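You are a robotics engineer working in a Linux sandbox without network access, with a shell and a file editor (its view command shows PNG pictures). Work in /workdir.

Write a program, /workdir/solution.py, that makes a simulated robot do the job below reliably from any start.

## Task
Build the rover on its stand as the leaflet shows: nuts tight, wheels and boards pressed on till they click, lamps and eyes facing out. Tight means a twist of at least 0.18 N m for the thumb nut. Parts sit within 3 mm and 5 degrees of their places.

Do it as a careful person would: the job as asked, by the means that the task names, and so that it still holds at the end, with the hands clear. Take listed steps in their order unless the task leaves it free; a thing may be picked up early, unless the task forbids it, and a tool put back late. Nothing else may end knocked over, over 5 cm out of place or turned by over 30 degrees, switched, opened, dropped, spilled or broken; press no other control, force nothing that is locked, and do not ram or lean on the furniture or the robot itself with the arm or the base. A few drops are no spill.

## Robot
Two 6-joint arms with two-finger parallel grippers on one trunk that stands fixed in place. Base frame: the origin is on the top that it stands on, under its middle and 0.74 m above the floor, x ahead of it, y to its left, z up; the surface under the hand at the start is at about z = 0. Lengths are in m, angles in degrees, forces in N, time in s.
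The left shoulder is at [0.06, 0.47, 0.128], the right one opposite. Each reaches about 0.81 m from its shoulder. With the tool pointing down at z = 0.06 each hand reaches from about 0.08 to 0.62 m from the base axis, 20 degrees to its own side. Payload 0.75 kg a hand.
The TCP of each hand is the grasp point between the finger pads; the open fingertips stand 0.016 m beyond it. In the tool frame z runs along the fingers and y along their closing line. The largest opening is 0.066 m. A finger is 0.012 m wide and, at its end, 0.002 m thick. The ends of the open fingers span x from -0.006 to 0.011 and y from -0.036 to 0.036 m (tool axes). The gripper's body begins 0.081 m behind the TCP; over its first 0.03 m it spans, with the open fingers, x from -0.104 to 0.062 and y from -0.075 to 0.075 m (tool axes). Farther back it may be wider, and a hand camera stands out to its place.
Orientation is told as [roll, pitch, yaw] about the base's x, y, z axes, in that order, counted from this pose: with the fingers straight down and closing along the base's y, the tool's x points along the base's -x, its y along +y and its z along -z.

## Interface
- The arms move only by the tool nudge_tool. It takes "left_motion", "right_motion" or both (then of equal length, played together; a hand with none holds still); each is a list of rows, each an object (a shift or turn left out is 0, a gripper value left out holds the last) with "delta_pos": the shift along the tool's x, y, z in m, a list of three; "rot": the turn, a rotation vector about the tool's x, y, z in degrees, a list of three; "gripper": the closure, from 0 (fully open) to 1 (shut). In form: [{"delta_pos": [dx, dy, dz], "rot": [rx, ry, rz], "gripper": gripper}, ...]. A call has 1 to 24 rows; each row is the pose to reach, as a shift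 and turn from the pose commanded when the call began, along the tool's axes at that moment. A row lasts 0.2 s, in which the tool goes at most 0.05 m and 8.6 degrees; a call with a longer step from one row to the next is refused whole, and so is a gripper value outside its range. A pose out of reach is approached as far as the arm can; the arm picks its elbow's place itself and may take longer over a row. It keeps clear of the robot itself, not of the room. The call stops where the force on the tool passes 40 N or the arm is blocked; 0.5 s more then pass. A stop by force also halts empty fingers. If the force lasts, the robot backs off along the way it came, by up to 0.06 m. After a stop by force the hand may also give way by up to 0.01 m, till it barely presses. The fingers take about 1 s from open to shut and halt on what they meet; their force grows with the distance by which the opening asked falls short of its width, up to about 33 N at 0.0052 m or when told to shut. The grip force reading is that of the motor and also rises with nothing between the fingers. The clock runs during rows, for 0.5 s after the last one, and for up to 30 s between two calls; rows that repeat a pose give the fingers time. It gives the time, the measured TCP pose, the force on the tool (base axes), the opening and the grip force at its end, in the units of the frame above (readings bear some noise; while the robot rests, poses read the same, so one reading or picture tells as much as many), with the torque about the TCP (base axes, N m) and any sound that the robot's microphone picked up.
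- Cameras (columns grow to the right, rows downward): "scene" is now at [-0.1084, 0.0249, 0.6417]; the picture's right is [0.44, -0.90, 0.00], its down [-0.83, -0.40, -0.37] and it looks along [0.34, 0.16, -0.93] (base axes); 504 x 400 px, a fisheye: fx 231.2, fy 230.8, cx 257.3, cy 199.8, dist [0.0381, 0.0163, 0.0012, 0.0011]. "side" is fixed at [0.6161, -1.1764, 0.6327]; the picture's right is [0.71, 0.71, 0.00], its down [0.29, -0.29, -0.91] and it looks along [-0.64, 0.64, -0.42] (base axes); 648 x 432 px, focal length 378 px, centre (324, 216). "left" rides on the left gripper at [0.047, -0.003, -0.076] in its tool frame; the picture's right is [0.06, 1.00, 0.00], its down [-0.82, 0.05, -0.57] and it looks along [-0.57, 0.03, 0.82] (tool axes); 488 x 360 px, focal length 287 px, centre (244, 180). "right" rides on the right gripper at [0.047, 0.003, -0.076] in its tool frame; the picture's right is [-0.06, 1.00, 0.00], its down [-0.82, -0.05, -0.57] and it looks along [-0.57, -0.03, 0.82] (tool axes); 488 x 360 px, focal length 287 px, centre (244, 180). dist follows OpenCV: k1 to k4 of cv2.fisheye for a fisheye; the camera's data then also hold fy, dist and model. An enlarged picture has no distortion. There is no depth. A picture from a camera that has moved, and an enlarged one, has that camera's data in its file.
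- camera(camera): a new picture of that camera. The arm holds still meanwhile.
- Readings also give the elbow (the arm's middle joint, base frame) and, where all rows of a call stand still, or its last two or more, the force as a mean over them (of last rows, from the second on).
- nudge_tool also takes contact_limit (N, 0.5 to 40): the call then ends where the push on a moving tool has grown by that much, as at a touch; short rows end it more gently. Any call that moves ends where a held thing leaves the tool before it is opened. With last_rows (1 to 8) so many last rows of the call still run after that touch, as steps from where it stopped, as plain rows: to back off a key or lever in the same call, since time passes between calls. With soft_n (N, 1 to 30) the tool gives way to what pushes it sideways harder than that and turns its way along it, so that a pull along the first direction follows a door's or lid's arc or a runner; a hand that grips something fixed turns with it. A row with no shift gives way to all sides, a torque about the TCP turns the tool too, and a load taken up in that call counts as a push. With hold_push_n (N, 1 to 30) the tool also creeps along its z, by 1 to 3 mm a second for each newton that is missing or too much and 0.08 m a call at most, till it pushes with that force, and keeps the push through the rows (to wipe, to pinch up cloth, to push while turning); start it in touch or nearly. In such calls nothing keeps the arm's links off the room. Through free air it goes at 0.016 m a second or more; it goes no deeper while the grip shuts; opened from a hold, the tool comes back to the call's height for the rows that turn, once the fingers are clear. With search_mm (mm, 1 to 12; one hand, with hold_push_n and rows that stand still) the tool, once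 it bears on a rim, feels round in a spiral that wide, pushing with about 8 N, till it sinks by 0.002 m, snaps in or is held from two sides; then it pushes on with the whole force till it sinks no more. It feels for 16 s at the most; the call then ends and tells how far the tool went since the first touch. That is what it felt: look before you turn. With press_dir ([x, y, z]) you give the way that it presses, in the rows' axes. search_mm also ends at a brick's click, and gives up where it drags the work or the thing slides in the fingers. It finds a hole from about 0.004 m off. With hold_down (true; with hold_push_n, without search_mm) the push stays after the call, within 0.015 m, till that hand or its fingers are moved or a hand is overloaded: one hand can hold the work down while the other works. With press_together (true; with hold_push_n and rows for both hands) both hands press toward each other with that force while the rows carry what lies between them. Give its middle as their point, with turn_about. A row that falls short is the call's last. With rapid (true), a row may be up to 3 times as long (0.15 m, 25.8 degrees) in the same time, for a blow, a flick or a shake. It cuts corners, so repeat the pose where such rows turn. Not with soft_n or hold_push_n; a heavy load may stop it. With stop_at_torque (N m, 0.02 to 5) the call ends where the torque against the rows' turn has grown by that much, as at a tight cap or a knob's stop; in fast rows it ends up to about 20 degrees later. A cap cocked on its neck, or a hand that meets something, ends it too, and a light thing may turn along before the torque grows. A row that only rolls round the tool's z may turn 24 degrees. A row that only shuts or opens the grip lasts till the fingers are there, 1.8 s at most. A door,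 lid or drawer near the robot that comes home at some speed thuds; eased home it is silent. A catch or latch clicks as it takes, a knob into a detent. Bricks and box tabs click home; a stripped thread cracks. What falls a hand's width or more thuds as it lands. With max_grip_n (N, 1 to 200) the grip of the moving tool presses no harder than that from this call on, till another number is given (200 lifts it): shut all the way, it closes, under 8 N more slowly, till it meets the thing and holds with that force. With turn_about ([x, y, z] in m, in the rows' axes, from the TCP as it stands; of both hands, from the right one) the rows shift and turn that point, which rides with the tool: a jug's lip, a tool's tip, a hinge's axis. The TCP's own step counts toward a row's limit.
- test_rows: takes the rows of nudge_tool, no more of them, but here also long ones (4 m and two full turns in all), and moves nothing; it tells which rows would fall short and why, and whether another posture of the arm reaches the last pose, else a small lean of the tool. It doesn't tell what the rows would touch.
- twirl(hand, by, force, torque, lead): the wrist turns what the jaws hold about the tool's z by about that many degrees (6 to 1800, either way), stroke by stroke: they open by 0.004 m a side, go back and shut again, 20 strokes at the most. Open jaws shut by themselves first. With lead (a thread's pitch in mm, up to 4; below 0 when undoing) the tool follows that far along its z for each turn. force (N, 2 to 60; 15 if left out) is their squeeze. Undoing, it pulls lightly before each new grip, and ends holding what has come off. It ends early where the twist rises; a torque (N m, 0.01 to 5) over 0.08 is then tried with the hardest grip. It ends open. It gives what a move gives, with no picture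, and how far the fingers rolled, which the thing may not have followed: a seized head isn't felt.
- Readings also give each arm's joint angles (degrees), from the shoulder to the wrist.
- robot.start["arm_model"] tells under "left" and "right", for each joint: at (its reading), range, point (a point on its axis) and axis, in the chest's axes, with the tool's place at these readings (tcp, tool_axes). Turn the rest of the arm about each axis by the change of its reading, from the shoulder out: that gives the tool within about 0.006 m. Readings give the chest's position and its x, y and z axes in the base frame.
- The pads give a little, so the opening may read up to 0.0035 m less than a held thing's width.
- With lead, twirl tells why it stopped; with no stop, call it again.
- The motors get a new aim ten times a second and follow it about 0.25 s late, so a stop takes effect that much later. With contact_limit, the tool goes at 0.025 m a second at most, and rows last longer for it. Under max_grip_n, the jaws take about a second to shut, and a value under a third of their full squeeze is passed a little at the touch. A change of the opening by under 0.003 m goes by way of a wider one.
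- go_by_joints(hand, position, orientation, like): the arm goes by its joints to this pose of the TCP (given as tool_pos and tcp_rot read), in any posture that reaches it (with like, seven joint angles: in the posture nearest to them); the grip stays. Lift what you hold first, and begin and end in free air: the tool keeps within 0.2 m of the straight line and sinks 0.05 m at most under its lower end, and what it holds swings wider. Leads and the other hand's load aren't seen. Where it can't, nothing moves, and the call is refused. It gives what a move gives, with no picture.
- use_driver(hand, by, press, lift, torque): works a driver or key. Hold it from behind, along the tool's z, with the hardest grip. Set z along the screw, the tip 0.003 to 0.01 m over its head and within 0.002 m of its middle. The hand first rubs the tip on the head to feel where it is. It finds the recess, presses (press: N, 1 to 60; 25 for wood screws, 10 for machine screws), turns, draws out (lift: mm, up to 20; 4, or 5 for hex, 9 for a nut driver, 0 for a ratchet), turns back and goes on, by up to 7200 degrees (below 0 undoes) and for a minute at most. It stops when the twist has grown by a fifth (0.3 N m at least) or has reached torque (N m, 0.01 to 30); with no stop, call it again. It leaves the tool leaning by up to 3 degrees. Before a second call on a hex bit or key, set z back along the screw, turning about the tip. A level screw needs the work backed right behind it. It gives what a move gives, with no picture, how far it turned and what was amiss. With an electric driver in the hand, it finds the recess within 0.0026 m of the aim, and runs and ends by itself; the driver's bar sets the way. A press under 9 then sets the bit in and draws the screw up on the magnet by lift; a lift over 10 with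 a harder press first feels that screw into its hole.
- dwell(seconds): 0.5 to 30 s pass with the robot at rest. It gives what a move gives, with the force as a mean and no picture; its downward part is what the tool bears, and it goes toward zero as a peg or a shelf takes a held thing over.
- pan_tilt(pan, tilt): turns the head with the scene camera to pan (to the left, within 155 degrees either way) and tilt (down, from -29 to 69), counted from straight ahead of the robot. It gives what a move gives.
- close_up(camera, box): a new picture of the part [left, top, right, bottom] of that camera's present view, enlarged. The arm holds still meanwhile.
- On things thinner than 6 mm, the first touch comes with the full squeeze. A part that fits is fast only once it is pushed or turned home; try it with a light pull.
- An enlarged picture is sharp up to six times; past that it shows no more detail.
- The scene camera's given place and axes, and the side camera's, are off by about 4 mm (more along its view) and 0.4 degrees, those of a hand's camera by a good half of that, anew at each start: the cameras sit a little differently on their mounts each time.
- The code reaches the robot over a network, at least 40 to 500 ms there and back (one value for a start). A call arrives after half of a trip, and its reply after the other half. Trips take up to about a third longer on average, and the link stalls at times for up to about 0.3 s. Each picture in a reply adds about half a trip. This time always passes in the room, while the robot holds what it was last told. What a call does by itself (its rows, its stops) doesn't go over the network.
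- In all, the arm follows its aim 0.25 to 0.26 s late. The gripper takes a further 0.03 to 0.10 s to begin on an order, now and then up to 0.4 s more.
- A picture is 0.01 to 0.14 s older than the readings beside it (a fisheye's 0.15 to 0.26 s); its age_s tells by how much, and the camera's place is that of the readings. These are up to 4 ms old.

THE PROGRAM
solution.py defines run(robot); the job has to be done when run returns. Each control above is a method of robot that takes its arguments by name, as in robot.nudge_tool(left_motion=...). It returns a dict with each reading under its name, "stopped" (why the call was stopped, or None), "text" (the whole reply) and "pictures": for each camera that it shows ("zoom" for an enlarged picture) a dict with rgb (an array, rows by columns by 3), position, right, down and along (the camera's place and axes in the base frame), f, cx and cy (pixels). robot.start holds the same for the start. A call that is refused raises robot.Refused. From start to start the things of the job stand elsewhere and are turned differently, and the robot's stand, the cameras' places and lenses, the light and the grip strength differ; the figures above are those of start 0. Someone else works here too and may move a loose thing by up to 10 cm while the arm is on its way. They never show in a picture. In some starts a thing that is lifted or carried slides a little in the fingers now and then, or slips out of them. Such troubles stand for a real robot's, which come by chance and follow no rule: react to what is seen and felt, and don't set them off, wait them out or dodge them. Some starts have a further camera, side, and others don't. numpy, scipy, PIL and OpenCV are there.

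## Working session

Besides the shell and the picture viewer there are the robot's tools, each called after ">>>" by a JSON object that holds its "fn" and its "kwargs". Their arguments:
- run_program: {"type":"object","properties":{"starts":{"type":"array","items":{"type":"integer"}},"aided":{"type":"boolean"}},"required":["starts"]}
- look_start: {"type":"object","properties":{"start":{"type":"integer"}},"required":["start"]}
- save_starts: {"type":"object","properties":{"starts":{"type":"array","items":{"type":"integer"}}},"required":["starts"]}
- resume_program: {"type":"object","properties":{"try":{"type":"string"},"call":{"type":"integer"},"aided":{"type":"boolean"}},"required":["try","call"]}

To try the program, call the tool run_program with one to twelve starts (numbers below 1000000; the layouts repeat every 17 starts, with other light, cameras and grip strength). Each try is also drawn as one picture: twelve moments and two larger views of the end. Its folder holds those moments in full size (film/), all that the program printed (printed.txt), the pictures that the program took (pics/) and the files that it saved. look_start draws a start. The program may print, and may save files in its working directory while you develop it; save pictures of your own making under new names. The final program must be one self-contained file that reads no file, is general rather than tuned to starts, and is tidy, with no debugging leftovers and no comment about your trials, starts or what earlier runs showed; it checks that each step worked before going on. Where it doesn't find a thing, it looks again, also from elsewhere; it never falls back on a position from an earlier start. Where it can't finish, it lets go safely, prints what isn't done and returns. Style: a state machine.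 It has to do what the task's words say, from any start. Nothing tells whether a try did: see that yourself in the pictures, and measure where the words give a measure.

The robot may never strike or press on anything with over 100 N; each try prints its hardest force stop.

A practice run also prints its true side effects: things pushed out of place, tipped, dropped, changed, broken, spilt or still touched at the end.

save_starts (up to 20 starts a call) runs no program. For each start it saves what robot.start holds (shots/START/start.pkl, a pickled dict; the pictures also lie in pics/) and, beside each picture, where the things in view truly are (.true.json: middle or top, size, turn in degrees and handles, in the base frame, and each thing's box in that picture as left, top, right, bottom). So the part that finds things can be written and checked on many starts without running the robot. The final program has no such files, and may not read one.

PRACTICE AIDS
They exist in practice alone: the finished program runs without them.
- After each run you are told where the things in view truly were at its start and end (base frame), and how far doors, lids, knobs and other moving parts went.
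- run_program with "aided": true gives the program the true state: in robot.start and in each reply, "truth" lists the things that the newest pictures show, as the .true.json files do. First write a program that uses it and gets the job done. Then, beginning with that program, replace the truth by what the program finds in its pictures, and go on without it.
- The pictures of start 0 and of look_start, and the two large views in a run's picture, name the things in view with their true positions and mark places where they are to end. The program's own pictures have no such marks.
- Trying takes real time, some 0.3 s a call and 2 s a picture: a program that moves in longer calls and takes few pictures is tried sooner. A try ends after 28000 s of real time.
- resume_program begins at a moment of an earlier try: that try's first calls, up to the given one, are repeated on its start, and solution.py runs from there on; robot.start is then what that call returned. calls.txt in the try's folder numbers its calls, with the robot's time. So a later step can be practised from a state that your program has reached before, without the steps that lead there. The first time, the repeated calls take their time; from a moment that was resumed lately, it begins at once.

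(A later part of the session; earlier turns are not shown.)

View /workdir/tmp/a.png

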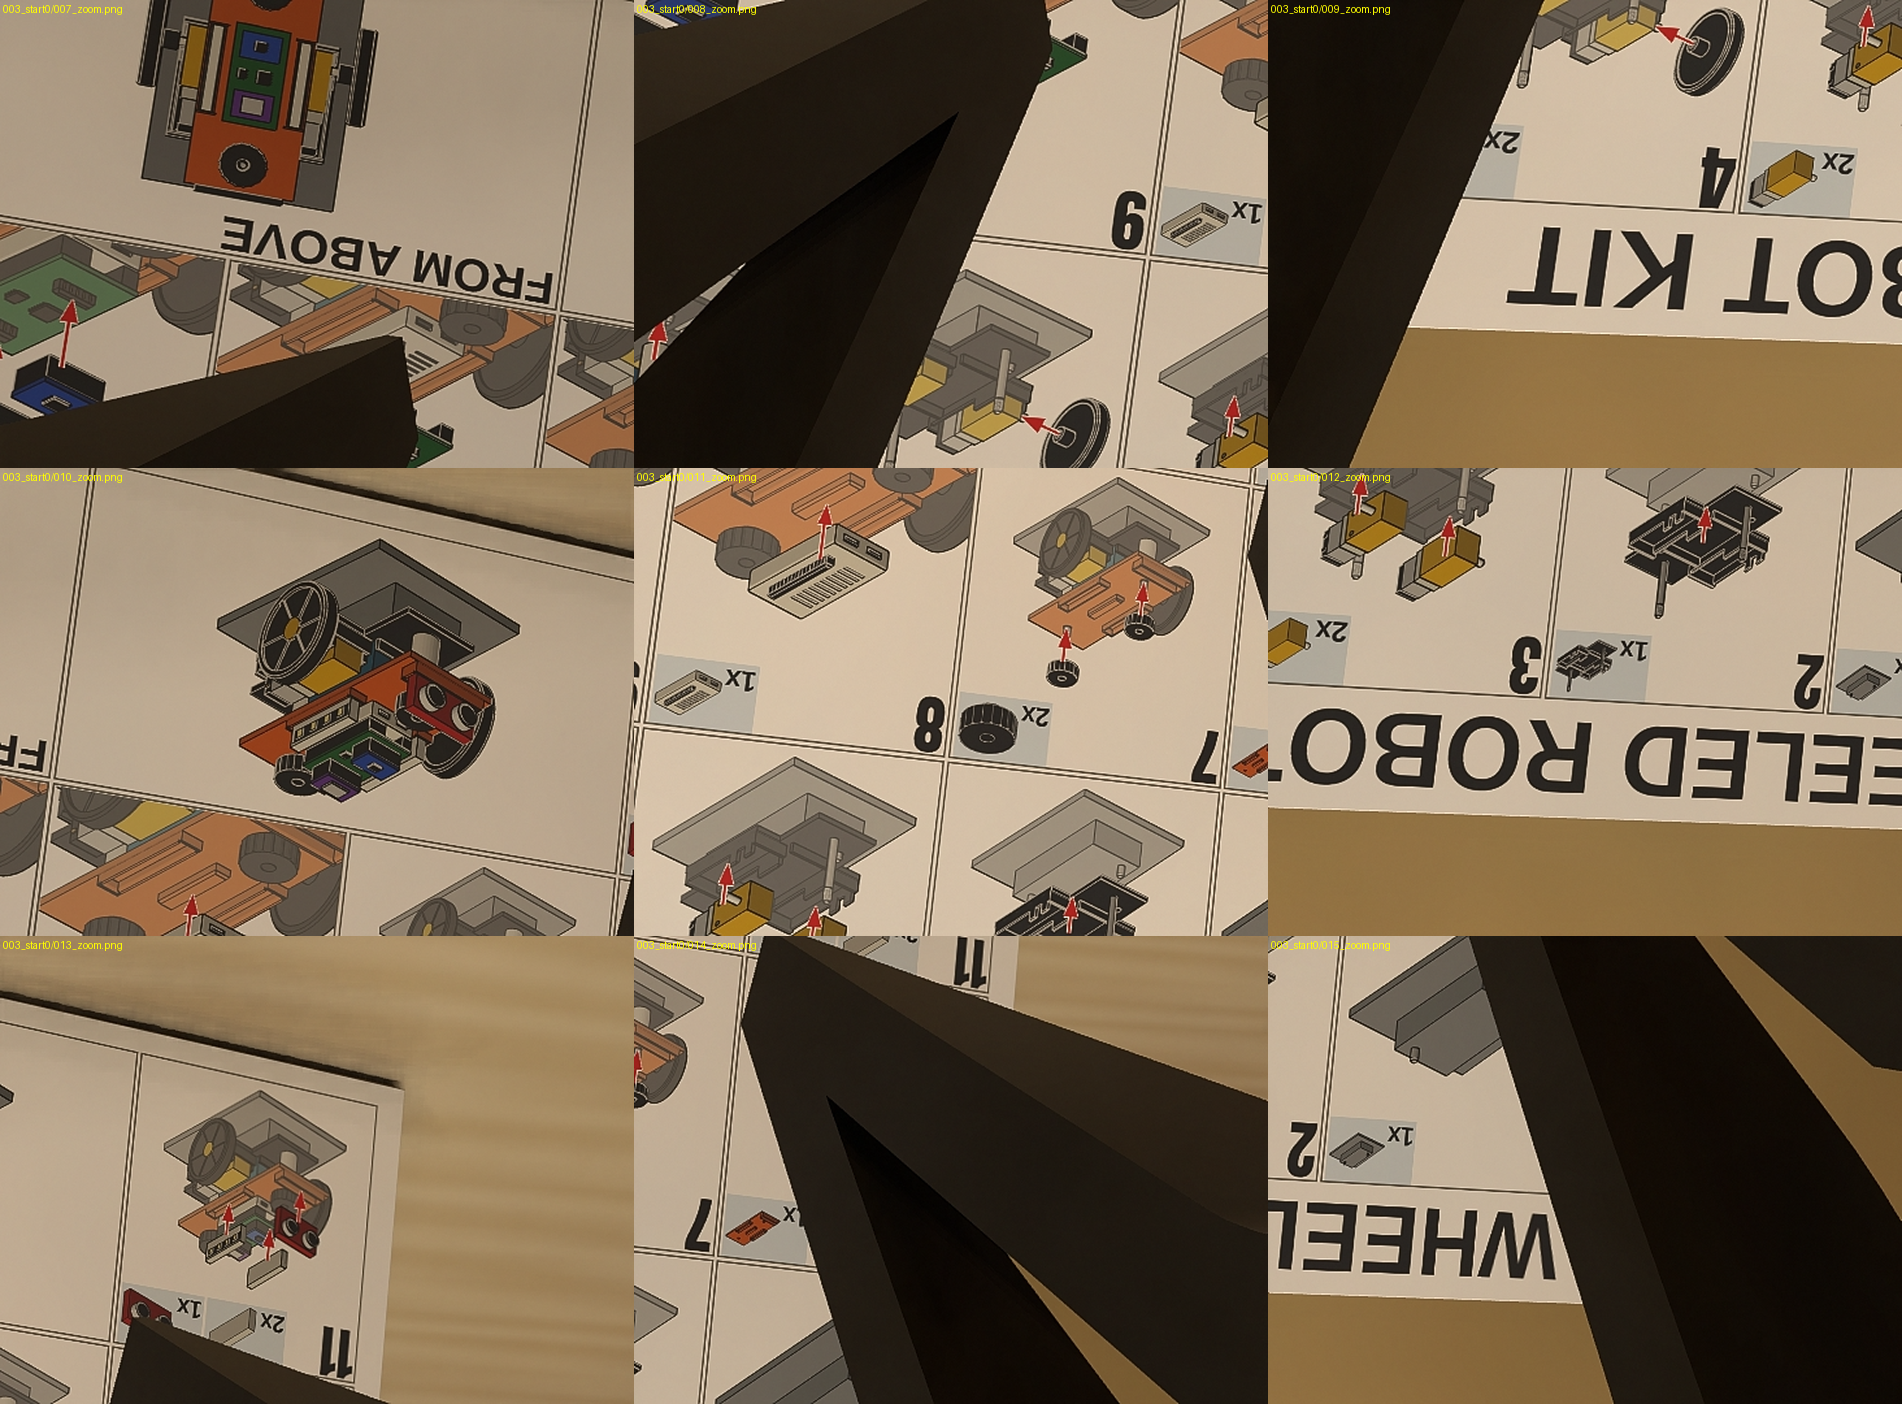

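View /workdir/tmp/b.png

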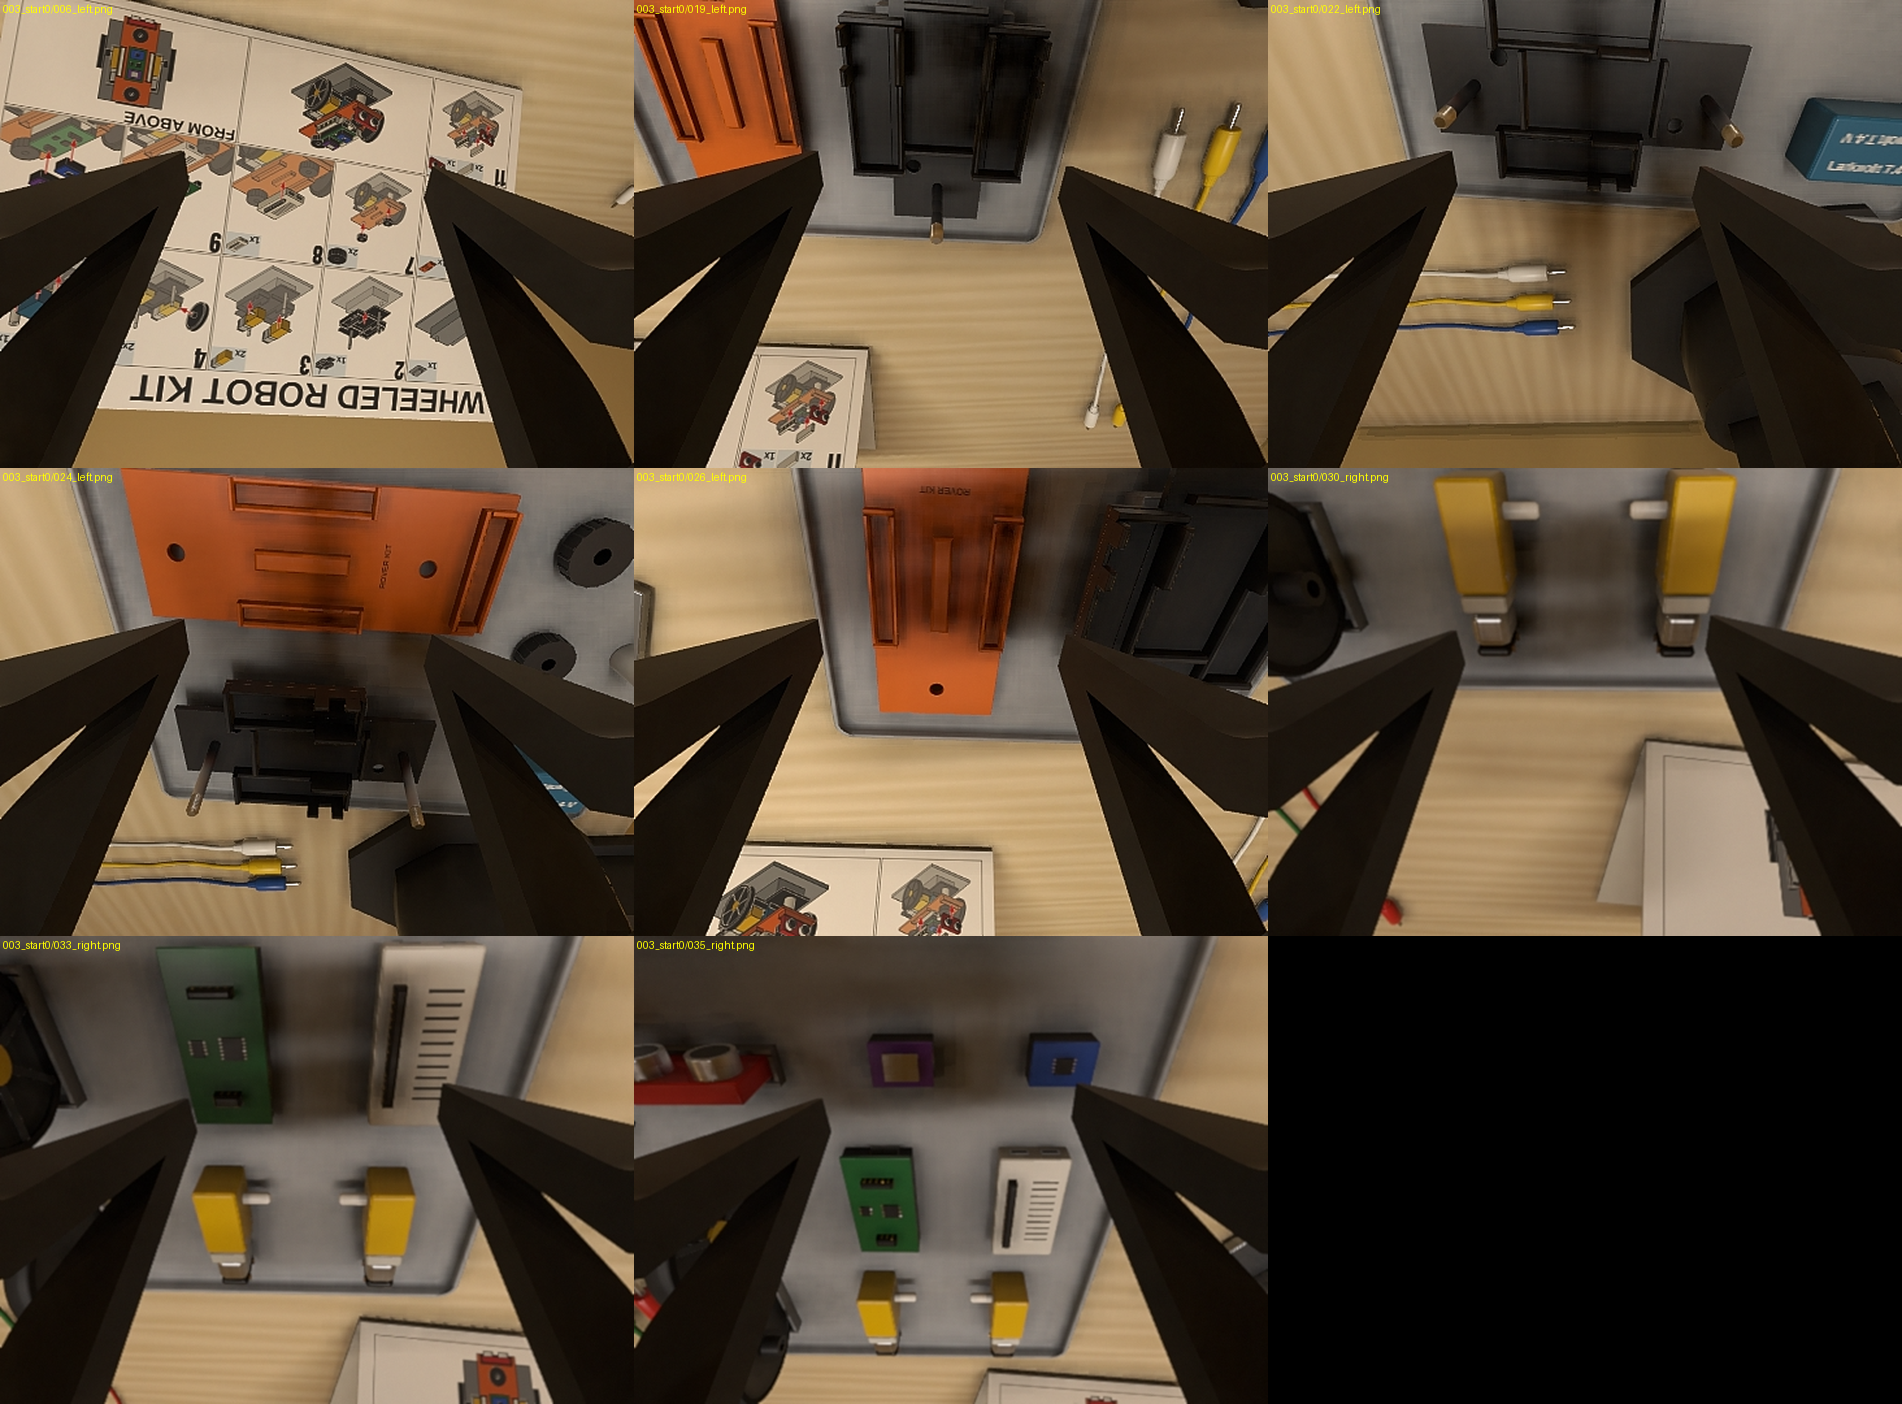

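```bash
cd /workdir; mkdir -p dev; cat > dev/base.py <<'E'
import numpy as np, time, os, sys, pickle
from scipy.spatial.transform import Rotation as Rot
R0=np.diag([-1.,1,-1])
def pose(p,rpy):
    T=np.eye(4);T[:3,:3]=Rot.from_euler('xyz',rpy,degrees=True).as_matrix()@R0;T[:3,3]=p;return T
def rpy(T): return Rot.from_matrix(T[:3,:3]@R0).as_euler('xyz',degrees=True)
inv=np.linalg.inv
def campose(p):
    T=np.eye(4);R=np.array([p['right'],p['down'],p['along']]).T
    u,_,vt=np.linalg.svd(R);T[:3,:3]=u@vt;T[:3,3]=p['position'];return T
class Kin:
    def __init__(s,m,chest):
        idx=[0,1,3,4,5,6]
        s.at=np.radians(np.array(m['at'])[idx]);s.pt=np.array(m['point'])[idx]+chest
        s.ax=np.array(m['axis'])[idx];s.ax/=np.linalg.norm(s.ax,axis=1)[:,None]
        s.T0=np.eye(4);u,_,vt=np.linalg.svd(np.array(m['tool_axes']).T);s.T0[:3,:3]=u@vt;s.T0[:3,3]=np.array(m['tcp'])+chest
    def fk(s,q,jac=False):
        M=np.eye(4);A=[];P=[]
        for j in range(6):
            A.append(M[:3,:3]@s.ax[j]);P.append(M[:3,:3]@s.pt[j]+M[:3,3])
            E=np.eye(4);E[:3,:3]=Rot.from_rotvec(s.ax[j]*(q[j]-s.at[j])).as_matrix();E[:3,3]=s.pt[j]-E[:3,:3]@s.pt[j]
            M=M@E
        T=M@s.T0
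        if not jac: return T
        A=np.array(A);P=np.array(P)
        return T,np.vstack([np.cross(A,T[:3,3]-P).T,A.T])
    def ik(s,T,q):
        q=np.array(q,float)
        for _ in range(30):
            F,J=s.fk(q,True)
            e=np.r_[T[:3,3]-F[:3,3],Rot.from_matrix(T[:3,:3]@F[:3,:3].T).as_rotvec()]
            if np.abs(e).max()<1e-7:break
            d=np.linalg.solve(J.T@J+1e-8*np.eye(6),J.T@e);q+=d*min(1,0.4/np.abs(d).max())
        return q
class Bot:
    def __init__(s,robot):
        s.robot=robot;st=robot.start;s.last=st;s.log=[]
        s.cmd={h:pose(st[h+'_tool_pos'],st[h+'_tcp_rot']) for h in('left','right')}
        s.mount={h:inv(s.cmd[h])@campose(st['pictures'][h]) for h in s.cmd}
        s.kin={h:Kin(st['arm_model'][h],np.array(st['chest position'])) for h in s.cmd}
        s.log.append(('start',st))
    def q(s,h): return np.radians(np.array(s.last[h+'_joint angles'])[[0,1,3,4,5,6]])
    def read(s,h): return pose(s.last[h+'_tool_pos'],s.last[h+'_tcp_rot'])
    def go(s,h,T,n=None,grip=None,extra=0,**kw):
        while True:
            D=inv(s.cmd[h])@T
            rv=Rot.from_matrix(D[:3,:3]).as_rotvec(degrees=True)
            m=int(max(np.linalg.norm(D[:3,3])/0.045,np.linalg.norm(rv)/8.4))+1
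            m=max(m,n or 1);k=min(m,24)
            rows=[{'delta_pos':list(D[:3,3]*(i+1)/m),'rot':list(rv*(i+1)/m)} for i in range(k)]
            rows+=[dict(rows[-1]) for _ in range(min(extra,24-k))]
            if grip is not None: rows[0]['gripper']=grip
            r=s.robot.nudge_tool(**{h+'_motion':rows},**kw);s.last=r
            E=np.eye(4);E[:3,3]=D[:3,3]*k/m;E[:3,:3]=Rot.from_rotvec(rv*k/m,degrees=True).as_matrix()
            s.cmd[h]=s.cmd[h]@E
            s.log.append(('move',h,s.cmd[h].copy(),r))
            if r['stopped']: print('STOP',r['stopped'])
            if k==m or r['stopped']: return r
    def pic(s,c,box=None,tag=''):
        r=s.robot.camera(camera=c) if box is None else s.robot.close_up(camera=c,box=[int(b) for b in box])
        p=list(r['pictures'].values())[0];s.log.append(('pic',c,tag,p,s.last,box));return p
    def zoom(s,c,P,k,tag=''):
        X=inv(s.read(c)@s.mount[c])@np.r_[P,1];u=244+287*X[0]/X[2];v=180+287*X[1]/X[2]
        w=244/k;hh=180/k;u=np.clip(u,w,488-w);v=np.clip(v,hh,360-hh)
        return s.pic(c,[u-w,v-hh,u+w,v+hh],tag)
    def lookpose(s,h,P,az,el,dist):
        T=pose([0,0,0],[0,el-55,az]);C=T@s.mount[h]
        T[:3,3]=np.array(P)-dist*C[:3,2]-C[:3,3];return T
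    def save(s): pickle.dump(s.log,open('log.pkl','wb'))
def fish(p,P):
    X=inv(campose(p))@np.r_[P,1];r=np.hypot(X[0],X[1]);th=np.arctan2(r,X[2]);k=p['dist']
    td=th*(1+k[0]*th**2+k[1]*th**4+k[2]*th**6+k[3]*th**8)
    return np.array([p['cx']+p['f']*td*X[0]/r,p['cy']+p['fy']*td*X[1]/r])
E
cat > solution.py <<'E'
import sys; sys.path.insert(0,'/workdir/dev')
from base import *
def run(robot):
    t0=time.time();print('T0',t0)
    b=Bot(robot);tr=robot.start['truth']
    def P(n,i=0): return np.array(sorted([t['centre'] for t in tr if t['name']==n])[i])
    b.last=robot.pan_tilt(pan=0,tilt=68)
    sc=b.pic('scene')
    comp=P('computer module')
    pts={'stand':P('build stand'),'chassis':P('rover chassis'),'deck':P('rover deck'),'battery':P('battery pack'),'nuts':(P('thumb nut')+P('deck spacer',1))/2,
      'motors':(P('drive motor')+P('drive motor',1))/2,'comp':comp,'green':comp+[0,-.062,0],'blue':comp+[-.068,0,0],'purple':comp+[-.07,-.055,0],'range':P('range finder'),'bar':P('light bar',1),'wheel0':P('drive wheel'),'wheel1':P('drive wheel',1)}
    for k in ('stand','chassis','deck','battery','nuts','motors','green','purple','wheel0'):
        u,v=fish(sc,pts[k]);b.pic('scene',[u-38,v-38,u+38,v+38],k)
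    def view(h,c,az,el,d,zs):
        T=b.lookpose(h,pts[c],az,el,d);r=b.go(h,T);print(h,c,az,el,T[:3,3].round(3),r[h+'_tool_pos'],r[h+'_joint angles'])
        b.pic(h,None,f'{c} {az} {el}')
        for k,z in zs: b.zoom(h,pts[k],z,f'{k} {az} {el}')
    view('left','chassis',0,88,.27,[('chassis',2),('deck',2)])
    view('left','chassis',-90,88,.24,[('chassis',2.3)])
    view('left','deck',-90,88,.24,[('deck',2.3)])
    view('left','nuts',-90,88,.24,[('nuts',3),('battery',3)])
    view('left','stand',-90,85,.26,[('stand',2)])
    view('left','stand',-90,30,.28,[('stand',2.3)])
    view('left','deck',-90,50,.24,[('deck',2)])
    view('left','nuts',-90,45,.24,[('nuts',3)])
    view('left','chassis',-10,50,.24,[('chassis',2),('deck',2)])
    view('left','chassis',30,32,.28,[('chassis',2.3),('deck',2)])
    view('left','chassis',85,35,.28,[('chassis',2.3),('deck',2),('battery',3),('nuts',3)])
    b.go('left',pose([.25,.35,.25],[0,0,0]))
    view('right','motors',0,88,.24,[('motors',3),('wheel1',3.5)])
    view('right','green',40,88,.24,[('green',3.5),('comp',3.5),('blue',4),('purple',4),('wheel0',3.5)])
    view('right','purple',90,88,.24,[('blue',4),('purple',4),('range',4),('bar',4)])
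    view('right','comp',90,45,.22,[('green',3),('comp',3),('motors',3),('blue',4),('purple',4)])
    view('right','purple',0,40,.22,[('green',4),('comp',4),('blue',4),('purple',4),('range',3.5),('bar',3),('motors',4)])
    view('right','green',-45,35,.24,[('green',4),('comp',3.5),('blue',4),('purple',4),('range',3.5),('motors',3),('wheel0',3.5),('wheel1',3.5)])
    view('right','green',-90,35,.24,[('green',4),('comp',3.5),('blue',4),('purple',4),('range',3.5),('motors',3),('wheel0',3.5),('wheel1',3.5)])
    b.go('right',pose([.18,-.1,.2],[0,0,0]))
    b.go('right',pose(pts['stand']+[-.02,0,.09],[0,0,0]))
    h='right';K=b.kin[h];q0=K.ik(b.cmd[h],b.q(h))
    for a in (0,.3,.6,.9,1.2,1.5,1.2,.9,.6,.3,0,-.1,-.2,-.3,-.4,-.5,-.6,-1.5,0,1.5,0):
        q=q0+np.radians(a)*np.array([1,1,-1,1,1,1]);b.go(h,K.fk(q))
        qm=K.ik(b.read(h),q);print(a,np.degrees(qm-q0).round(2),b.last[h+'_ft_force'],b.last['clock'])
        b.pic(h,None,'fric')
    b.save();print('T1',time.time(),time.time()-t0)
E
```

```text
(no output)
```

>>> {"fn": "run_program", "kwargs": {"starts": [10,5], "aided": true}}

```text
start 10: the program ran to its end; ended at 75 s after 149 calls; force stops 0; side effects: none; picture: runs/004_start10/film.png
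truly, at the start (base frame, m): build stand middle [0.168, -0.039, 0.02], turned -70.0 degrees; rover chassis middle [0.191, 0.297, 0.04], turned -90.0 degrees; battery pack middle [0.048, 0.314, 0.019], turned -90.0 degrees; rover deck middle [0.189, 0.194, 0.019], turned -90.0 degrees; range finder middle [0.089, -0.326, 0.018], turned -90.0 degrees; drive motor middle [0.247, -0.273, 0.015], turned 0.0 degrees; deck spacer middle [0.024, 0.236, 0.021], turned -90.0 degrees; light bar middle [0.041, -0.226, 0.013], turned -180.0 degrees; drive motor middle [0.247, -0.211, 0.015], turned 0.0 degrees; deck spacer middle [0.024, 0.184, 0.021], turned -90.0 degrees; light bar middle [0.041, -0.316, 0.013], turned -180.0 degrees; drive wheel middle [0.156, -0.342, 0.034], turned 0.0 degrees; drive wheel middle [0.246, -0.342, 0.034], turned 0.0 degrees; thumb nut middle [0.072, 0.236, 0.011], turned -90.0 degrees; thumb nut middle [0.072, 0.184, 0.011], turned -90.0 degrees; computer module middle [0.159, -0.201, 0.012], turned -90.0 degrees
truly, at the end (base frame, m): build stand middle [0.119, 0.036, 0.02], turned -68.0 degrees; rover chassis middle [0.191, 0.297, 0.04], turned -90.0 degrees; battery pack middle [0.048, 0.314, 0.019], turned -90.0 degrees; rover deck middle [0.189, 0.194, 0.019], turned -90.0 degrees; range finder middle [0.089, -0.326, 0.018], turned -90.0 degrees; drive motor middle [0.247, -0.273, 0.015], turned 0.0 degrees; deck spacer middle [0.024, 0.236, 0.021], turned -90.0 degrees; light bar middle [0.041, -0.226, 0.013], turned -180.0 degrees; drive motor middle [0.247, -0.211, 0.015], turned 0.0 degrees; deck spacer middle [0.024, 0.184, 0.021], turned -90.0 degrees; light bar middle [0.041, -0.316, 0.013], turned -180.0 degrees; drive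 wheel middle [0.156, -0.342, 0.034], turned 0.0 degrees; drive wheel middle [0.246, -0.342, 0.034], turned 0.0 degrees; thumb nut middle [0.072, 0.236, 0.011], turned -90.0 degrees; thumb nut middle [0.072, 0.184, 0.011], turned -90.0 degrees; computer module middle [0.159, -0.201, 0.012], turned -90.0 degrees
assis -10 50 [0.091 0.309 0.154] [0.1879, 0.2707, 0.1432] [59.0, -25.0, 0.0, 131.1, -2.1, 67.8, 51.1]
left chassis 30 32 [0.051 0.208 0.139] [0.1526, 0.1694, 0.1351] [85.5, -1.3, 0.0, 112.5, -20.5, 77.5, 123.7]
left chassis 85 35 [0.184 0.137 0.147] [0.2883, 0.1022, 0.1464] [62.3, 25.6, 0.0, 71.2, -9.0, 97.6, 148.6]
right motors 0 88 [ 0.236 -0.237  0.165] [0.2377, -0.2376, 0.1678] [39.2, 3.8, 0.0, 103.0, 20.1, 98.5, 37.6]
right green 40 88 [ 0.147 -0.266  0.162] [0.1491, -0.2636, 0.1596] [58.0, -2.9, 0.0, 113.1, 9.9, 101.5, 17.8]
right purple 90 88 [ 0.084 -0.267  0.162] [0.0859, -0.2658, 0.1592] [85.5, -4.6, 0.0, 115.4, -2.9, 102.8, -3.9]
right comp 90 45 [ 0.155 -0.297  0.1  ] [0.1572, -0.2986, 0.1001] [55.2, -31.8, 0.0, 144.9, 6.0, 59.2, -37.9]
right purple 0 40 [-0.014 -0.252  0.091] [-0.009, -0.2543, 0.0884] [119.8, -13.0, 0.0, 133.7, -14.8, 68.0, 126.0]
right green -45 35 [ 0.073 -0.17   0.093] [0.0759, -0.1714, 0.0925] [95.7, 4.9, 0.0, 113.4, -13.5, 78.0, 145.0]
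right green -90 35 [ 0.164 -0.137  0.093] [0.1659, -0.1378, 0.0923] [75.5, 16.0, 0.0, 97.7, -5.5, 85.8, 166.4]
0 [-0.17 -0.32  0.53 -0.64  0.27 -0.19] [-0.8, -8.3, 0.0] 55.4
0.3 [ 0.1   0.09  0.1  -0.43  0.33  0.03] [-0.6, -8.1, -0.6] 56.4
0.6 [ 0.59  0.48 -0.22 -0.4   0.68  0.9 ] [-1.6, -8.6, -0.9] 57.3
0.9 [ 0.74  1.02 -0.78  0.24  1.22  0.97] [-1.5, -8.9, -0.8] 58.3
1.2 [ 1.18  1.13 -0.88  0.25  1.22  1.31] [-2.2, -9.3, -1.8] 59.3
1.5 [ 1.22  1.52 -1.24  0.79  1.68  1.29] [-1.4, -8.3, -0.9] 60.2
1.2 [ 1.25  1.6  -1.36  0.68  1.81  1.36] [-0.6, -4.6, -0.8] 61.2
0.9 [ 1.07  1.54 -1.06  0.54  1.14  1.21] [0.1, 4.6, 1.4] 62.2
0.6 [ 0.69  1.58 -0.94  0.43  0.96  0.96] [1.7, 8.0, 1.3] 63.1
0.3 [ 0.45  1.54 -0.9  -0.12  0.97  0.38] [1.7, 7.2, -0.4] 64.1
0 [ 0.02  1.53 -0.57 -0.21  0.53  0.08] [2.1, 11.2, -0.6] 65.1
-0.1 [ 0.    1.27 -0.21 -0.6   0.25  0.08] [2.3, 11.4, -0.1] 66.1
-0.2 [-0.07  1.25 -0.26 -0.6   0.32  0.11] [1.9, 8.1, -1.3] 67.0
-0.3 [-0.15  1.24 -0.24 -0.6   0.31  0.03] [1.0, 7.0, -1.1] 68.0
-0.4 [-0.39  1.18 -0.18 -0.59  0.22 -0.22] [0.8, 5.9, -1.9] 69.0
-0.5 [-0.36  1.17 -0.19 -1.07  0.03 -0.14] [2.5, 10.5, -0.1] 69.9
-0.6 [-0.51  0.95  0.03 -1.06 -0.07 -0.29] [0.9, 6.5, -2.3] 70.9
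-1.5 [-1.4   0.15  0.8  -1.85 -0.85 -1.25] [2.9, 10.4, -0.2] 71.9
0 [-0.14  0.16  0.13 -0.7  -0.03 -0.04] [-1.9, -8.4, -2.5] 72.8
1.5 [ 1.42  1.82 -1.78  0.78  2.02  1.4 ] [-1.6, -8.4, -1.4] 73.8
0 [ 0.09  1.77 -0.71 -0.34  0.61  0.58] [3.4, 11.4, -0.6] 74.8
T1 1797946470.4258752 106.10990953445435

start 5: the program ran to its end; ended at 77 s after 149 calls; force stops 0; side effects: pressed on wallx+ with the arm or base; picture: runs/004_start5/film.png
truly, at the start (base frame, m): build stand middle [0.199, 0.023, 0.02], turned -101.0 degrees; rover chassis middle [0.168, 0.283, 0.04], turned -91.0 degrees; battery pack middle [0.025, 0.304, 0.019], turned -91.0 degrees; rover deck middle [0.164, 0.18, 0.019], turned -91.0 degrees; range finder middle [0.078, -0.324, 0.018], turned -89.0 degrees; drive motor middle [0.235, -0.268, 0.015], turned 1.0 degrees; deck spacer middle [-0.001, 0.226, 0.021], turned -91.0 degrees; light bar middle [0.028, -0.225, 0.013], turned -179.0 degrees; drive motor middle [0.234, -0.206, 0.015], turned 1.0 degrees; deck spacer middle [-0.002, 0.174, 0.021], turned -91.0 degrees; light bar middle [0.03, -0.315, 0.013], turned -179.0 degrees; drive wheel middle [0.146, -0.339, 0.034], turned 1.0 degrees; drive wheel middle [0.236, -0.338, 0.034], turned 1.0 degrees; thumb nut middle [0.047, 0.225, 0.011], turned -91.0 degrees; thumb nut middle [0.046, 0.173, 0.011], turned -91.0 degrees; computer module middle [0.145, -0.198, 0.012], turned -89.0 degrees
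truly, at the end (base frame, m): build stand middle [0.199, 0.023, 0.02], turned -101.0 degrees; rover chassis middle [0.168, 0.283, 0.04], turned -91.0 degrees; battery pack middle [0.025, 0.304, 0.019], turned -91.0 degrees; rover deck middle [0.164, 0.18, 0.019], turned -91.0 degrees; range finder middle [0.078, -0.324, 0.018], turned -89.0 degrees; drive motor middle [0.235, -0.268, 0.015], turned 1.0 degrees; deck spacer middle [-0.001, 0.226, 0.021], turned -91.0 degrees; light bar middle [0.028, -0.225, 0.013], turned -179.0 degrees; drive motor middle [0.234, -0.206, 0.015], turned 1.0 degrees; deck spacer middle [-0.002, 0.174, 0.021], turned -91.0 degrees; light bar middle [0.03, -0.315, 0.013], turned -179.0 degrees; drive wheel middle [0.146, -0.339, 0.034], turned 1.0 degrees; drive wheel middle [0.236, -0.338, 0.034], turned 1.0 degrees; thumb nut middle [0.047, 0.225, 0.011], turned -91.0 degrees; thumb nut middle [0.046, 0.173, 0.011], turned -91.0 degrees; computer module middle [0.145, -0.198, 0.012], turned -89.0 degrees
 chassis -10 50 [0.068 0.295 0.154] [0.1851, 0.2946, 0.1443] [60.5, -21.8, 0.0, 128.6, -6.6, 78.1, 58.3]
left chassis 30 32 [0.029 0.195 0.139] [0.159, 0.1946, 0.116] [83.2, 3.7, 0.0, 111.9, -19.2, 84.5, 123.8]
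left chassis 85 35 [0.161 0.124 0.147] [0.2998, 0.14, 0.1131] [59.7, 29.4, 0.0, 74.3, -12.0, 101.7, 151.7]
right motors 0 88 [ 0.223 -0.232  0.165] [0.2254, -0.2333, 0.169] [41.0, 2.6, 0.0, 104.3, 20.8, 98.0, 39.4]
right green 40 88 [ 0.133 -0.263  0.162] [0.1354, -0.2603, 0.1603] [60.4, -3.7, 0.0, 113.8, 11.1, 101.0, 19.7]
right purple 90 88 [ 0.07  -0.264  0.162] [0.0713, -0.2626, 0.16] [87.9, -4.4, 0.0, 114.9, -1.1, 102.9, -1.7]
right comp 90 45 [ 0.141 -0.294  0.1  ] [0.1413, -0.2946, 0.1008] [60.7, -33.0, 0.0, 145.4, 4.9, 59.3, -32.0]
right purple 0 40 [-0.029 -0.249  0.091] [-0.0243, -0.2512, 0.0894] [122.5, -11.1, 0.0, 131.6, -14.4, 68.8, 128.5]
right green -45 35 [ 0.059 -0.167  0.093] [0.0616, -0.1709, 0.0933] [98.1, 5.1, 0.0, 113.0, -12.9, 78.5, 147.0]
right green -90 35 [ 0.15  -0.134  0.093] [0.1505, -0.1359, 0.092] [77.7, 15.8, 0.0, 98.1, -5.1, 86.0, 168.6]
0 [ 0.03  0.2  -0.18 -0.63  0.45  0.21] [-2.2, -10.7, -1.7] 56.9
0.3 [ 0.34  0.31 -0.27 -0.55  0.55  0.52] [-2.1, -8.2, -0.1] 57.9
0.6 [ 0.51  0.82 -0.67 -0.05  0.96  0.62] [-2.9, -11.7, -2.2] 58.9
0.9 [ 0.79  0.89 -0.71  0.45  1.04  0.92] [-2.4, -11.8, -1.9] 59.9
1.2 [ 1.23  1.33 -1.11  0.54  1.54  1.25] [-1.3, -12.1, -1.7] 60.9
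1.5 [ 1.56  1.38 -1.13  0.65  1.52  1.57] [-1.7, -8.6, -0.4] 61.9
1.2 [ 1.45  1.44 -1.31  0.65  1.64  1.46] [-2.5, -11.9, -0.8] 62.8
0.9 [ 1.14  1.5  -1.26  0.6   1.23  1.16] [0.8, 6.0, 2.6] 63.8
0.6 [ 0.65  1.51 -1.21  0.57  1.26  0.77] [1.3, 5.7, 0.4] 64.8
0.3 [ 0.51  1.56 -1.08  0.15  1.09  0.69] [2.3, 9.4, 1.8] 65.8
0 [ 0.18  1.53 -0.63 -0.16  0.6  -0.1 ] [2.9, 13.9, 0.6] 66.8
-0.1 [ 0.14  1.45 -0.4  -0.16  0.46 -0.14] [3.6, 13.6, 1.0] 67.7
-0.2 [-0.01  1.48 -0.37 -0.19  0.49 -0.29] [3.8, 14.2, 0.2] 68.7
-0.3 [-0.05  1.34 -0.1  -0.49  0.29 -0.38] [4.0, 14.7, 0.1] 69.7
-0.4 [-0.18  1.31  0.01 -0.66  0.07 -0.38] [4.2, 14.7, -0.2] 70.8
-0.5 [-0.21  1.01  0.51 -0.73 -0.25 -0.3 ] [3.2, 15.9, 0.5] 71.8
-0.6 [-0.41  1.05  0.39 -0.73 -0.18 -0.29] [2.4, 10.9, -0.6] 72.7
-1.5 [-1.49  0.51  0.67 -1.73 -0.61 -1.42] [3.5, 14.9, 0.5] 73.7
0 [-0.13  0.38  0.25 -0.54 -0.14 -0.46] [-2.1, -9.5, -1.7] 74.7
1.5 [ 1.53  1.62 -1.07  0.84  1.27  1.41] [-2.1, -12.0, -1.6] 75.7
0 [-0.02  1.66 -0.76 -0.18  0.71  0.1 ] [3.3, 13.5, 0.2] 76.6
T1 1797946470.225059 105.92039632797241
```

```bash
cd /workdir; grep -h '^T[01]' runs/00[45]*/printed.txt; ls runs
```

```text
T0 1797946364.3159661
T1 1797946470.4258752 106.10990953445435
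T0 1797946364.3046641
T1 1797946470.225059 105.92039632797241
002_start0
003_start0
004_start10
004_start5
```

```bash
cd /workdir; head -14 runs/004_start10/printed.txt; head -14 runs/004_start5/printed.txt; python3 - <<'E'
import pickle
for s in (10,5):
  L=pickle.load(open(f'runs/004_start{s}/log.pkl','rb'))
  seen=set()
  for e in L:
    if e[0]=='move':
        for l in e[3]['text'].split('\n'):
            k=l.split(':')[0]
            if k not in L[0][1] and 'allow' not in k: print(e[3]['clock'],l)
E
```

```text
T0 1797946364.3159661
left chassis 0 88 [0.181 0.291 0.222] [0.1838, 0.2936, 0.2226] [37.8, -12.5, 0.0, 110.4, 19.5, 107.5, 39.6]
left chassis -90 88 [0.186 0.306 0.192] [0.1863, 0.3053, 0.1913] [65.6, -8.7, 0.0, 113.4, -14.2, 106.2, -24.1]
left deck -90 88 [0.184 0.203 0.171] [0.1843, 0.2053, 0.1685] [72.0, 9.0, 0.0, 96.6, -11.1, 106.3, -18.1]
left nuts -90 88 [0.043 0.219 0.168] [0.0455, 0.216, 0.1622] [92.9, 4.4, 0.0, 104.1, 0.5, 105.8, 2.9]
left stand -90 85 [ 0.162 -0.02   0.191] [0.129, 0.0463, 0.1784] [82.8, 38.2, 0.0, 47.6, -5.4, 125.1, -8.8]
left stand -90 30 [0.161 0.13  0.113] [0.1305, 0.1967, 0.105] [70.6, -22.4, 0.0, 140.1, 10.6, 40.6, -26.8]
STOP stopped in row 4 (left hand): the arm was blocked (upper arm on something outside); the commanded pose is now the measured one
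left deck -90 50 [0.184 0.295 0.133] [0.1408, 0.2762, 0.1131] [61.3, -33.1, 0.0, 143.5, 7.5, 57.7, -32.7]
STOP stopped in row 2 (left hand): the arm was blocked (upper arm on something outside); the commanded pose is now the measured one
left nuts -90 45 [0.043 0.321 0.121] [0.1401, 0.2797, 0.1086] [61.3, -33.1, 0.0, 144.3, 7.1, 57.4, -30.1]
left chassis -10 50 [0.091 0.309 0.154] [0.1879, 0.2707, 0.1432] [59.0, -25.0, 0.0, 131.1, -2.1, 67.8, 51.1]
left chassis 30 32 [0.051 0.208 0.139] [0.1526, 0.1694, 0.1351] [85.5, -1.3, 0.0, 112.5, -20.5, 77.5, 123.7]
left chassis 85 35 [0.184 0.137 0.147] [0.2883, 0.1022, 0.1464] [62.3, 25.6, 0.0, 71.2, -9.0, 97.6, 148.6]
T0 1797946364.3046641
left chassis 0 88 [0.158 0.276 0.222] [0.1575, 0.2756, 0.2196] [43.9, -13.9, 0.0, 112.4, 22.1, 104.9, 45.3]
left chassis -90 88 [0.162 0.292 0.192] [0.1639, 0.2914, 0.1892] [70.4, -7.8, 0.0, 112.9, -11.5, 106.8, -19.3]
left deck -90 88 [0.158 0.189 0.171] [0.1615, 0.1913, 0.1673] [75.8, 10.3, 0.0, 95.0, -8.9, 107.2, -14.3]
left nuts -90 88 [0.017 0.209 0.168] [0.0206, 0.2091, 0.1609] [96.6, 6.1, 0.0, 102.2, 2.7, 105.9, 6.7]
left stand -90 85 [0.193 0.042 0.191] [0.1826, 0.054, 0.1843] [77.0, 38.8, 0.0, 45.3, -9.2, 125.9, -16.2]
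left stand -90 30 [0.192 0.191 0.113] [0.1843, 0.2026, 0.1074] [56.8, -19.0, 0.0, 137.1, 18.1, 42.9, -45.1]
left deck -90 50 [0.158 0.281 0.133] [0.1501, 0.291, 0.1296] [61.5, -30.5, 0.0, 137.6, 1.9, 68.8, -28.9]
STOP stopped in row 3 (left hand): the arm was blocked (upper arm on something outside); the commanded pose is now the measured one
left nuts -90 45 [0.017 0.31  0.121] [0.1334, 0.3067, 0.1149] [64.5, -32.5, 0.0, 141.7, 1.3, 68.9, -19.5]
left chassis -10 50 [0.068 0.295 0.154] [0.1851, 0.2946, 0.1443] [60.5, -21.8, 0.0, 128.6, -6.6, 78.1, 58.3]
left chassis 30 32 [0.029 0.195 0.139] [0.159, 0.1946, 0.116] [83.2, 3.7, 0.0, 111.9, -19.2, 84.5, 123.8]
left chassis 85 35 [0.161 0.124 0.147] [0.2998, 0.14, 0.1131] [59.7, 29.4, 0.0, 74.3, -12.0, 101.7, 151.7]
right motors 0 88 [ 0.223 -0.232  0.165] [0.2254, -0.2333, 0.169] [41.0, 2.6, 0.0, 104.3, 20.8, 98.0, 39.4]
13.6 left hand out of reach, approached as far as the arm can: row 5 (row 5: joint 5 at its end (1 is at the shoulder); short by 0.03 m and 0.0 degrees)
17.6 the left upper arm leant on something, up to 28 N
17.6 stops so far: 1
17.6 stopped in row 4 (left hand): the arm was blocked (upper arm on something outside); the commanded pose is now the measured one
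18.9 the left upper arm leant on something, up to 44 N
18.9 hardest press of base, trunk or arm so far: 43 N
18.9 stops so far: 2
18.9 stopped in row 2 (left hand): the arm was blocked (upper arm on something outside); the commanded pose is now the measured one
21.8 hardest press of base, trunk or arm so far: 43 N
21.8 stops so far: 2
24.1 hardest press of base, trunk or arm so far: 43 N
24.1 stops so far: 2
26.6 hardest press of base, trunk or arm so far: 43 N
26.6 stops so far: 2
30.2 hardest press of base, trunk or arm so far: 43 N
30.2 stops so far: 2
31.6 hardest press of base, trunk or arm so far: 43 N
31.6 stops so far: 2
33.6 hardest press of base, trunk or arm so far: 43 N
33.6 stops so far: 2
36.4 hardest press of base, trunk or arm so far: 43 N
36.4 stops so far: 2
39.0 hardest press of base, trunk or arm so far: 43 N
39.0 stops so far: 2
42.8 hardest press of base, trunk or arm so far: 43 N
42.8 stops so far: 2
45.8 hardest press of base, trunk or arm so far: 43 N
45.8 stops so far: 2
49.1 hardest press of base, trunk or arm so far: 43 N
49.1 stops so far: 2
53.4 hardest press of base, trunk or arm so far: 43 N
53.4 stops so far: 2
54.6 hardest press of base, trunk or arm so far: 43 N
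54.6 stops so far: 2
55.4 left_mean force: [0.66, -0.53, -0.89]
55.4 right_mean force: [-1.67, -8.04, -0.29]
55.4 hardest press of base, trunk or arm so far: 43 N
55.4 stops so far: 2
56.4 hardest press of base, trunk or arm so far: 43 N
56.4 stops so far: 2
57.3 hardest press of base, trunk or arm so far: 43 N
57.3 stops so far: 2
58.3 hardest press of base, trunk or arm so far: 43 N
58.3 stops so far: 2
59.3 hardest press of base, trunk or arm so far: 43 N
59.3 stops so far: 2
60.2 hardest press of base, trunk or arm so far: 43 N
60.2 stops so far: 2
61.2 hardest press of base, trunk or arm so far: 43 N
61.2 stops so far: 2
62.2 hardest press of base, trunk or arm so far: 43 N
62.2 stops so far: 2
63.1 hardest press of base, trunk or arm so far: 43 N
63.1 stops so far: 2
64.1 hardest press of base, trunk or arm so far: 43 N
64.1 stops so far: 2
65.1 hardest press of base, trunk or arm so far: 43 N
65.1 stops so far: 2
66.1 hardest press of base, trunk or arm so far: 43 N
66.1 stops so far: 2
67.0 hardest press of base, trunk or arm so far: 43 N
67.0 stops so far: 2
68.0 hardest press of base, trunk or arm so far: 43 N
68.0 stops so far: 2
69.0 hardest press of base, trunk or arm so far: 43 N
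69.0 stops so far: 2
69.9 hardest press of base, trunk or arm so far: 43 N
69.9 stops so far: 2
70.9 hardest press of base, trunk or arm so far: 43 N
70.9 stops so far: 2
71.9 hardest press of base, trunk or arm so far: 43 N
71.9 stops so far: 2
72.8 hardest press of base, trunk or arm so far: 43 N
72.8 stops so far: 2
73.8 hardest press of base, trunk or arm so far: 43 N
73.8 stops so far: 2
74.8 hardest press of base, trunk or arm so far: 43 N
74.8 stops so far: 2
14.2 left hand out of reach, approached as far as the arm can: row 6 (row 6: joint 5 at its end (1 is at the shoulder); short by 0.016 m and 0.0 degrees)
19.4 the left upper arm leant on something, up to 157 N
19.4 hardest press of base, trunk or arm so far: 155 N
19.4 stops so far: 1
19.4 stopped in row 3 (left hand): the arm was blocked (upper arm on something outside); the commanded pose is now the measured one
22.4 the left upper arm leant on something, up to 5 N
22.4 hardest press of base, trunk or arm so far: 155 N
22.4 stops so far: 1
24.7 hardest press of base, trunk or arm so far: 155 N
24.7 stops so far: 1
27.2 hardest press of base, trunk or arm so far: 155 N
27.2 stops so far: 1
30.9 hardest press of base, trunk or arm so far: 155 N
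30.9 stops so far: 1
32.6 hardest press of base, trunk or arm so far: 155 N
32.6 stops so far: 1
34.7 hardest press of base, trunk or arm so far: 155 N
34.7 stops so far: 1
37.5 hardest press of base, trunk or arm so far: 155 N
37.5 stops so far: 1
40.2 hardest press of base, trunk or arm so far: 155 N
40.2 stops so far: 1
44.0 hardest press of base, trunk or arm so far: 155 N
44.0 stops so far: 1
47.2 hardest press of base, trunk or arm so far: 155 N
47.2 stops so far: 1
50.4 hardest press of base, trunk or arm so far: 155 N
50.4 stops so far: 1
54.7 hardest press of base, trunk or arm so far: 155 N
54.7 stops so far: 1
56.1 hardest press of base, trunk or arm so far: 155 N
56.1 stops so far: 1
56.9 left_mean force: [1.84, -0.73, -0.28]
56.9 right_mean force: [-2.77, -10.7, -1.58]
56.9 hardest press of base, trunk or arm so far: 155 N
56.9 stops so far: 1
57.9 hardest press of base, trunk or arm so far: 155 N
57.9 stops so far: 1
58.9 hardest press of base, trunk or arm so far: 155 N
58.9 stops so far: 1
59.9 hardest press of base, trunk or arm so far: 155 N
59.9 stops so far: 1
60.9 hardest press of base, trunk or arm so far: 155 N
60.9 stops so far: 1
61.9 hardest press of base, trunk or arm so far: 155 N
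61.9 stops so far: 1
62.8 hardest press of base, trunk or arm so far: 155 N
62.8 stops so far: 1
63.8 hardest press of base, trunk or arm so far: 155 N
63.8 stops so far: 1
64.8 hardest press of base, trunk or arm so far: 155 N
64.8 stops so far: 1
65.8 hardest press of base, trunk or arm so far: 155 N
65.8 stops so far: 1
66.8 hardest press of base, trunk or arm so far: 155 N
66.8 stops so far: 1
67.7 hardest press of base, trunk or arm so far: 155 N
67.7 stops so far: 1
68.7 hardest press of base, trunk or arm so far: 155 N
68.7 stops so far: 1
69.7 hardest press of base, trunk or arm so far: 155 N
69.7 stops so far: 1
70.8 hardest press of base, trunk or arm so far: 155 N
70.8 stops so far: 1
71.8 hardest press of base, trunk or arm so far: 155 N
71.8 stops so far: 1
72.7 hardest press of base, trunk or arm so far: 155 N
72.7 stops so far: 1
73.7 hardest press of base, trunk or arm so far: 155 N
73.7 stops so far: 1
74.7 hardest press of base, trunk or arm so far: 155 N
74.7 stops so far: 1
75.7 hardest press of base, trunk or arm so far: 155 N
75.7 stops so far: 1
76.6 hardest press of base, trunk or arm so far: 155 N
76.6 stops so far: 1
```

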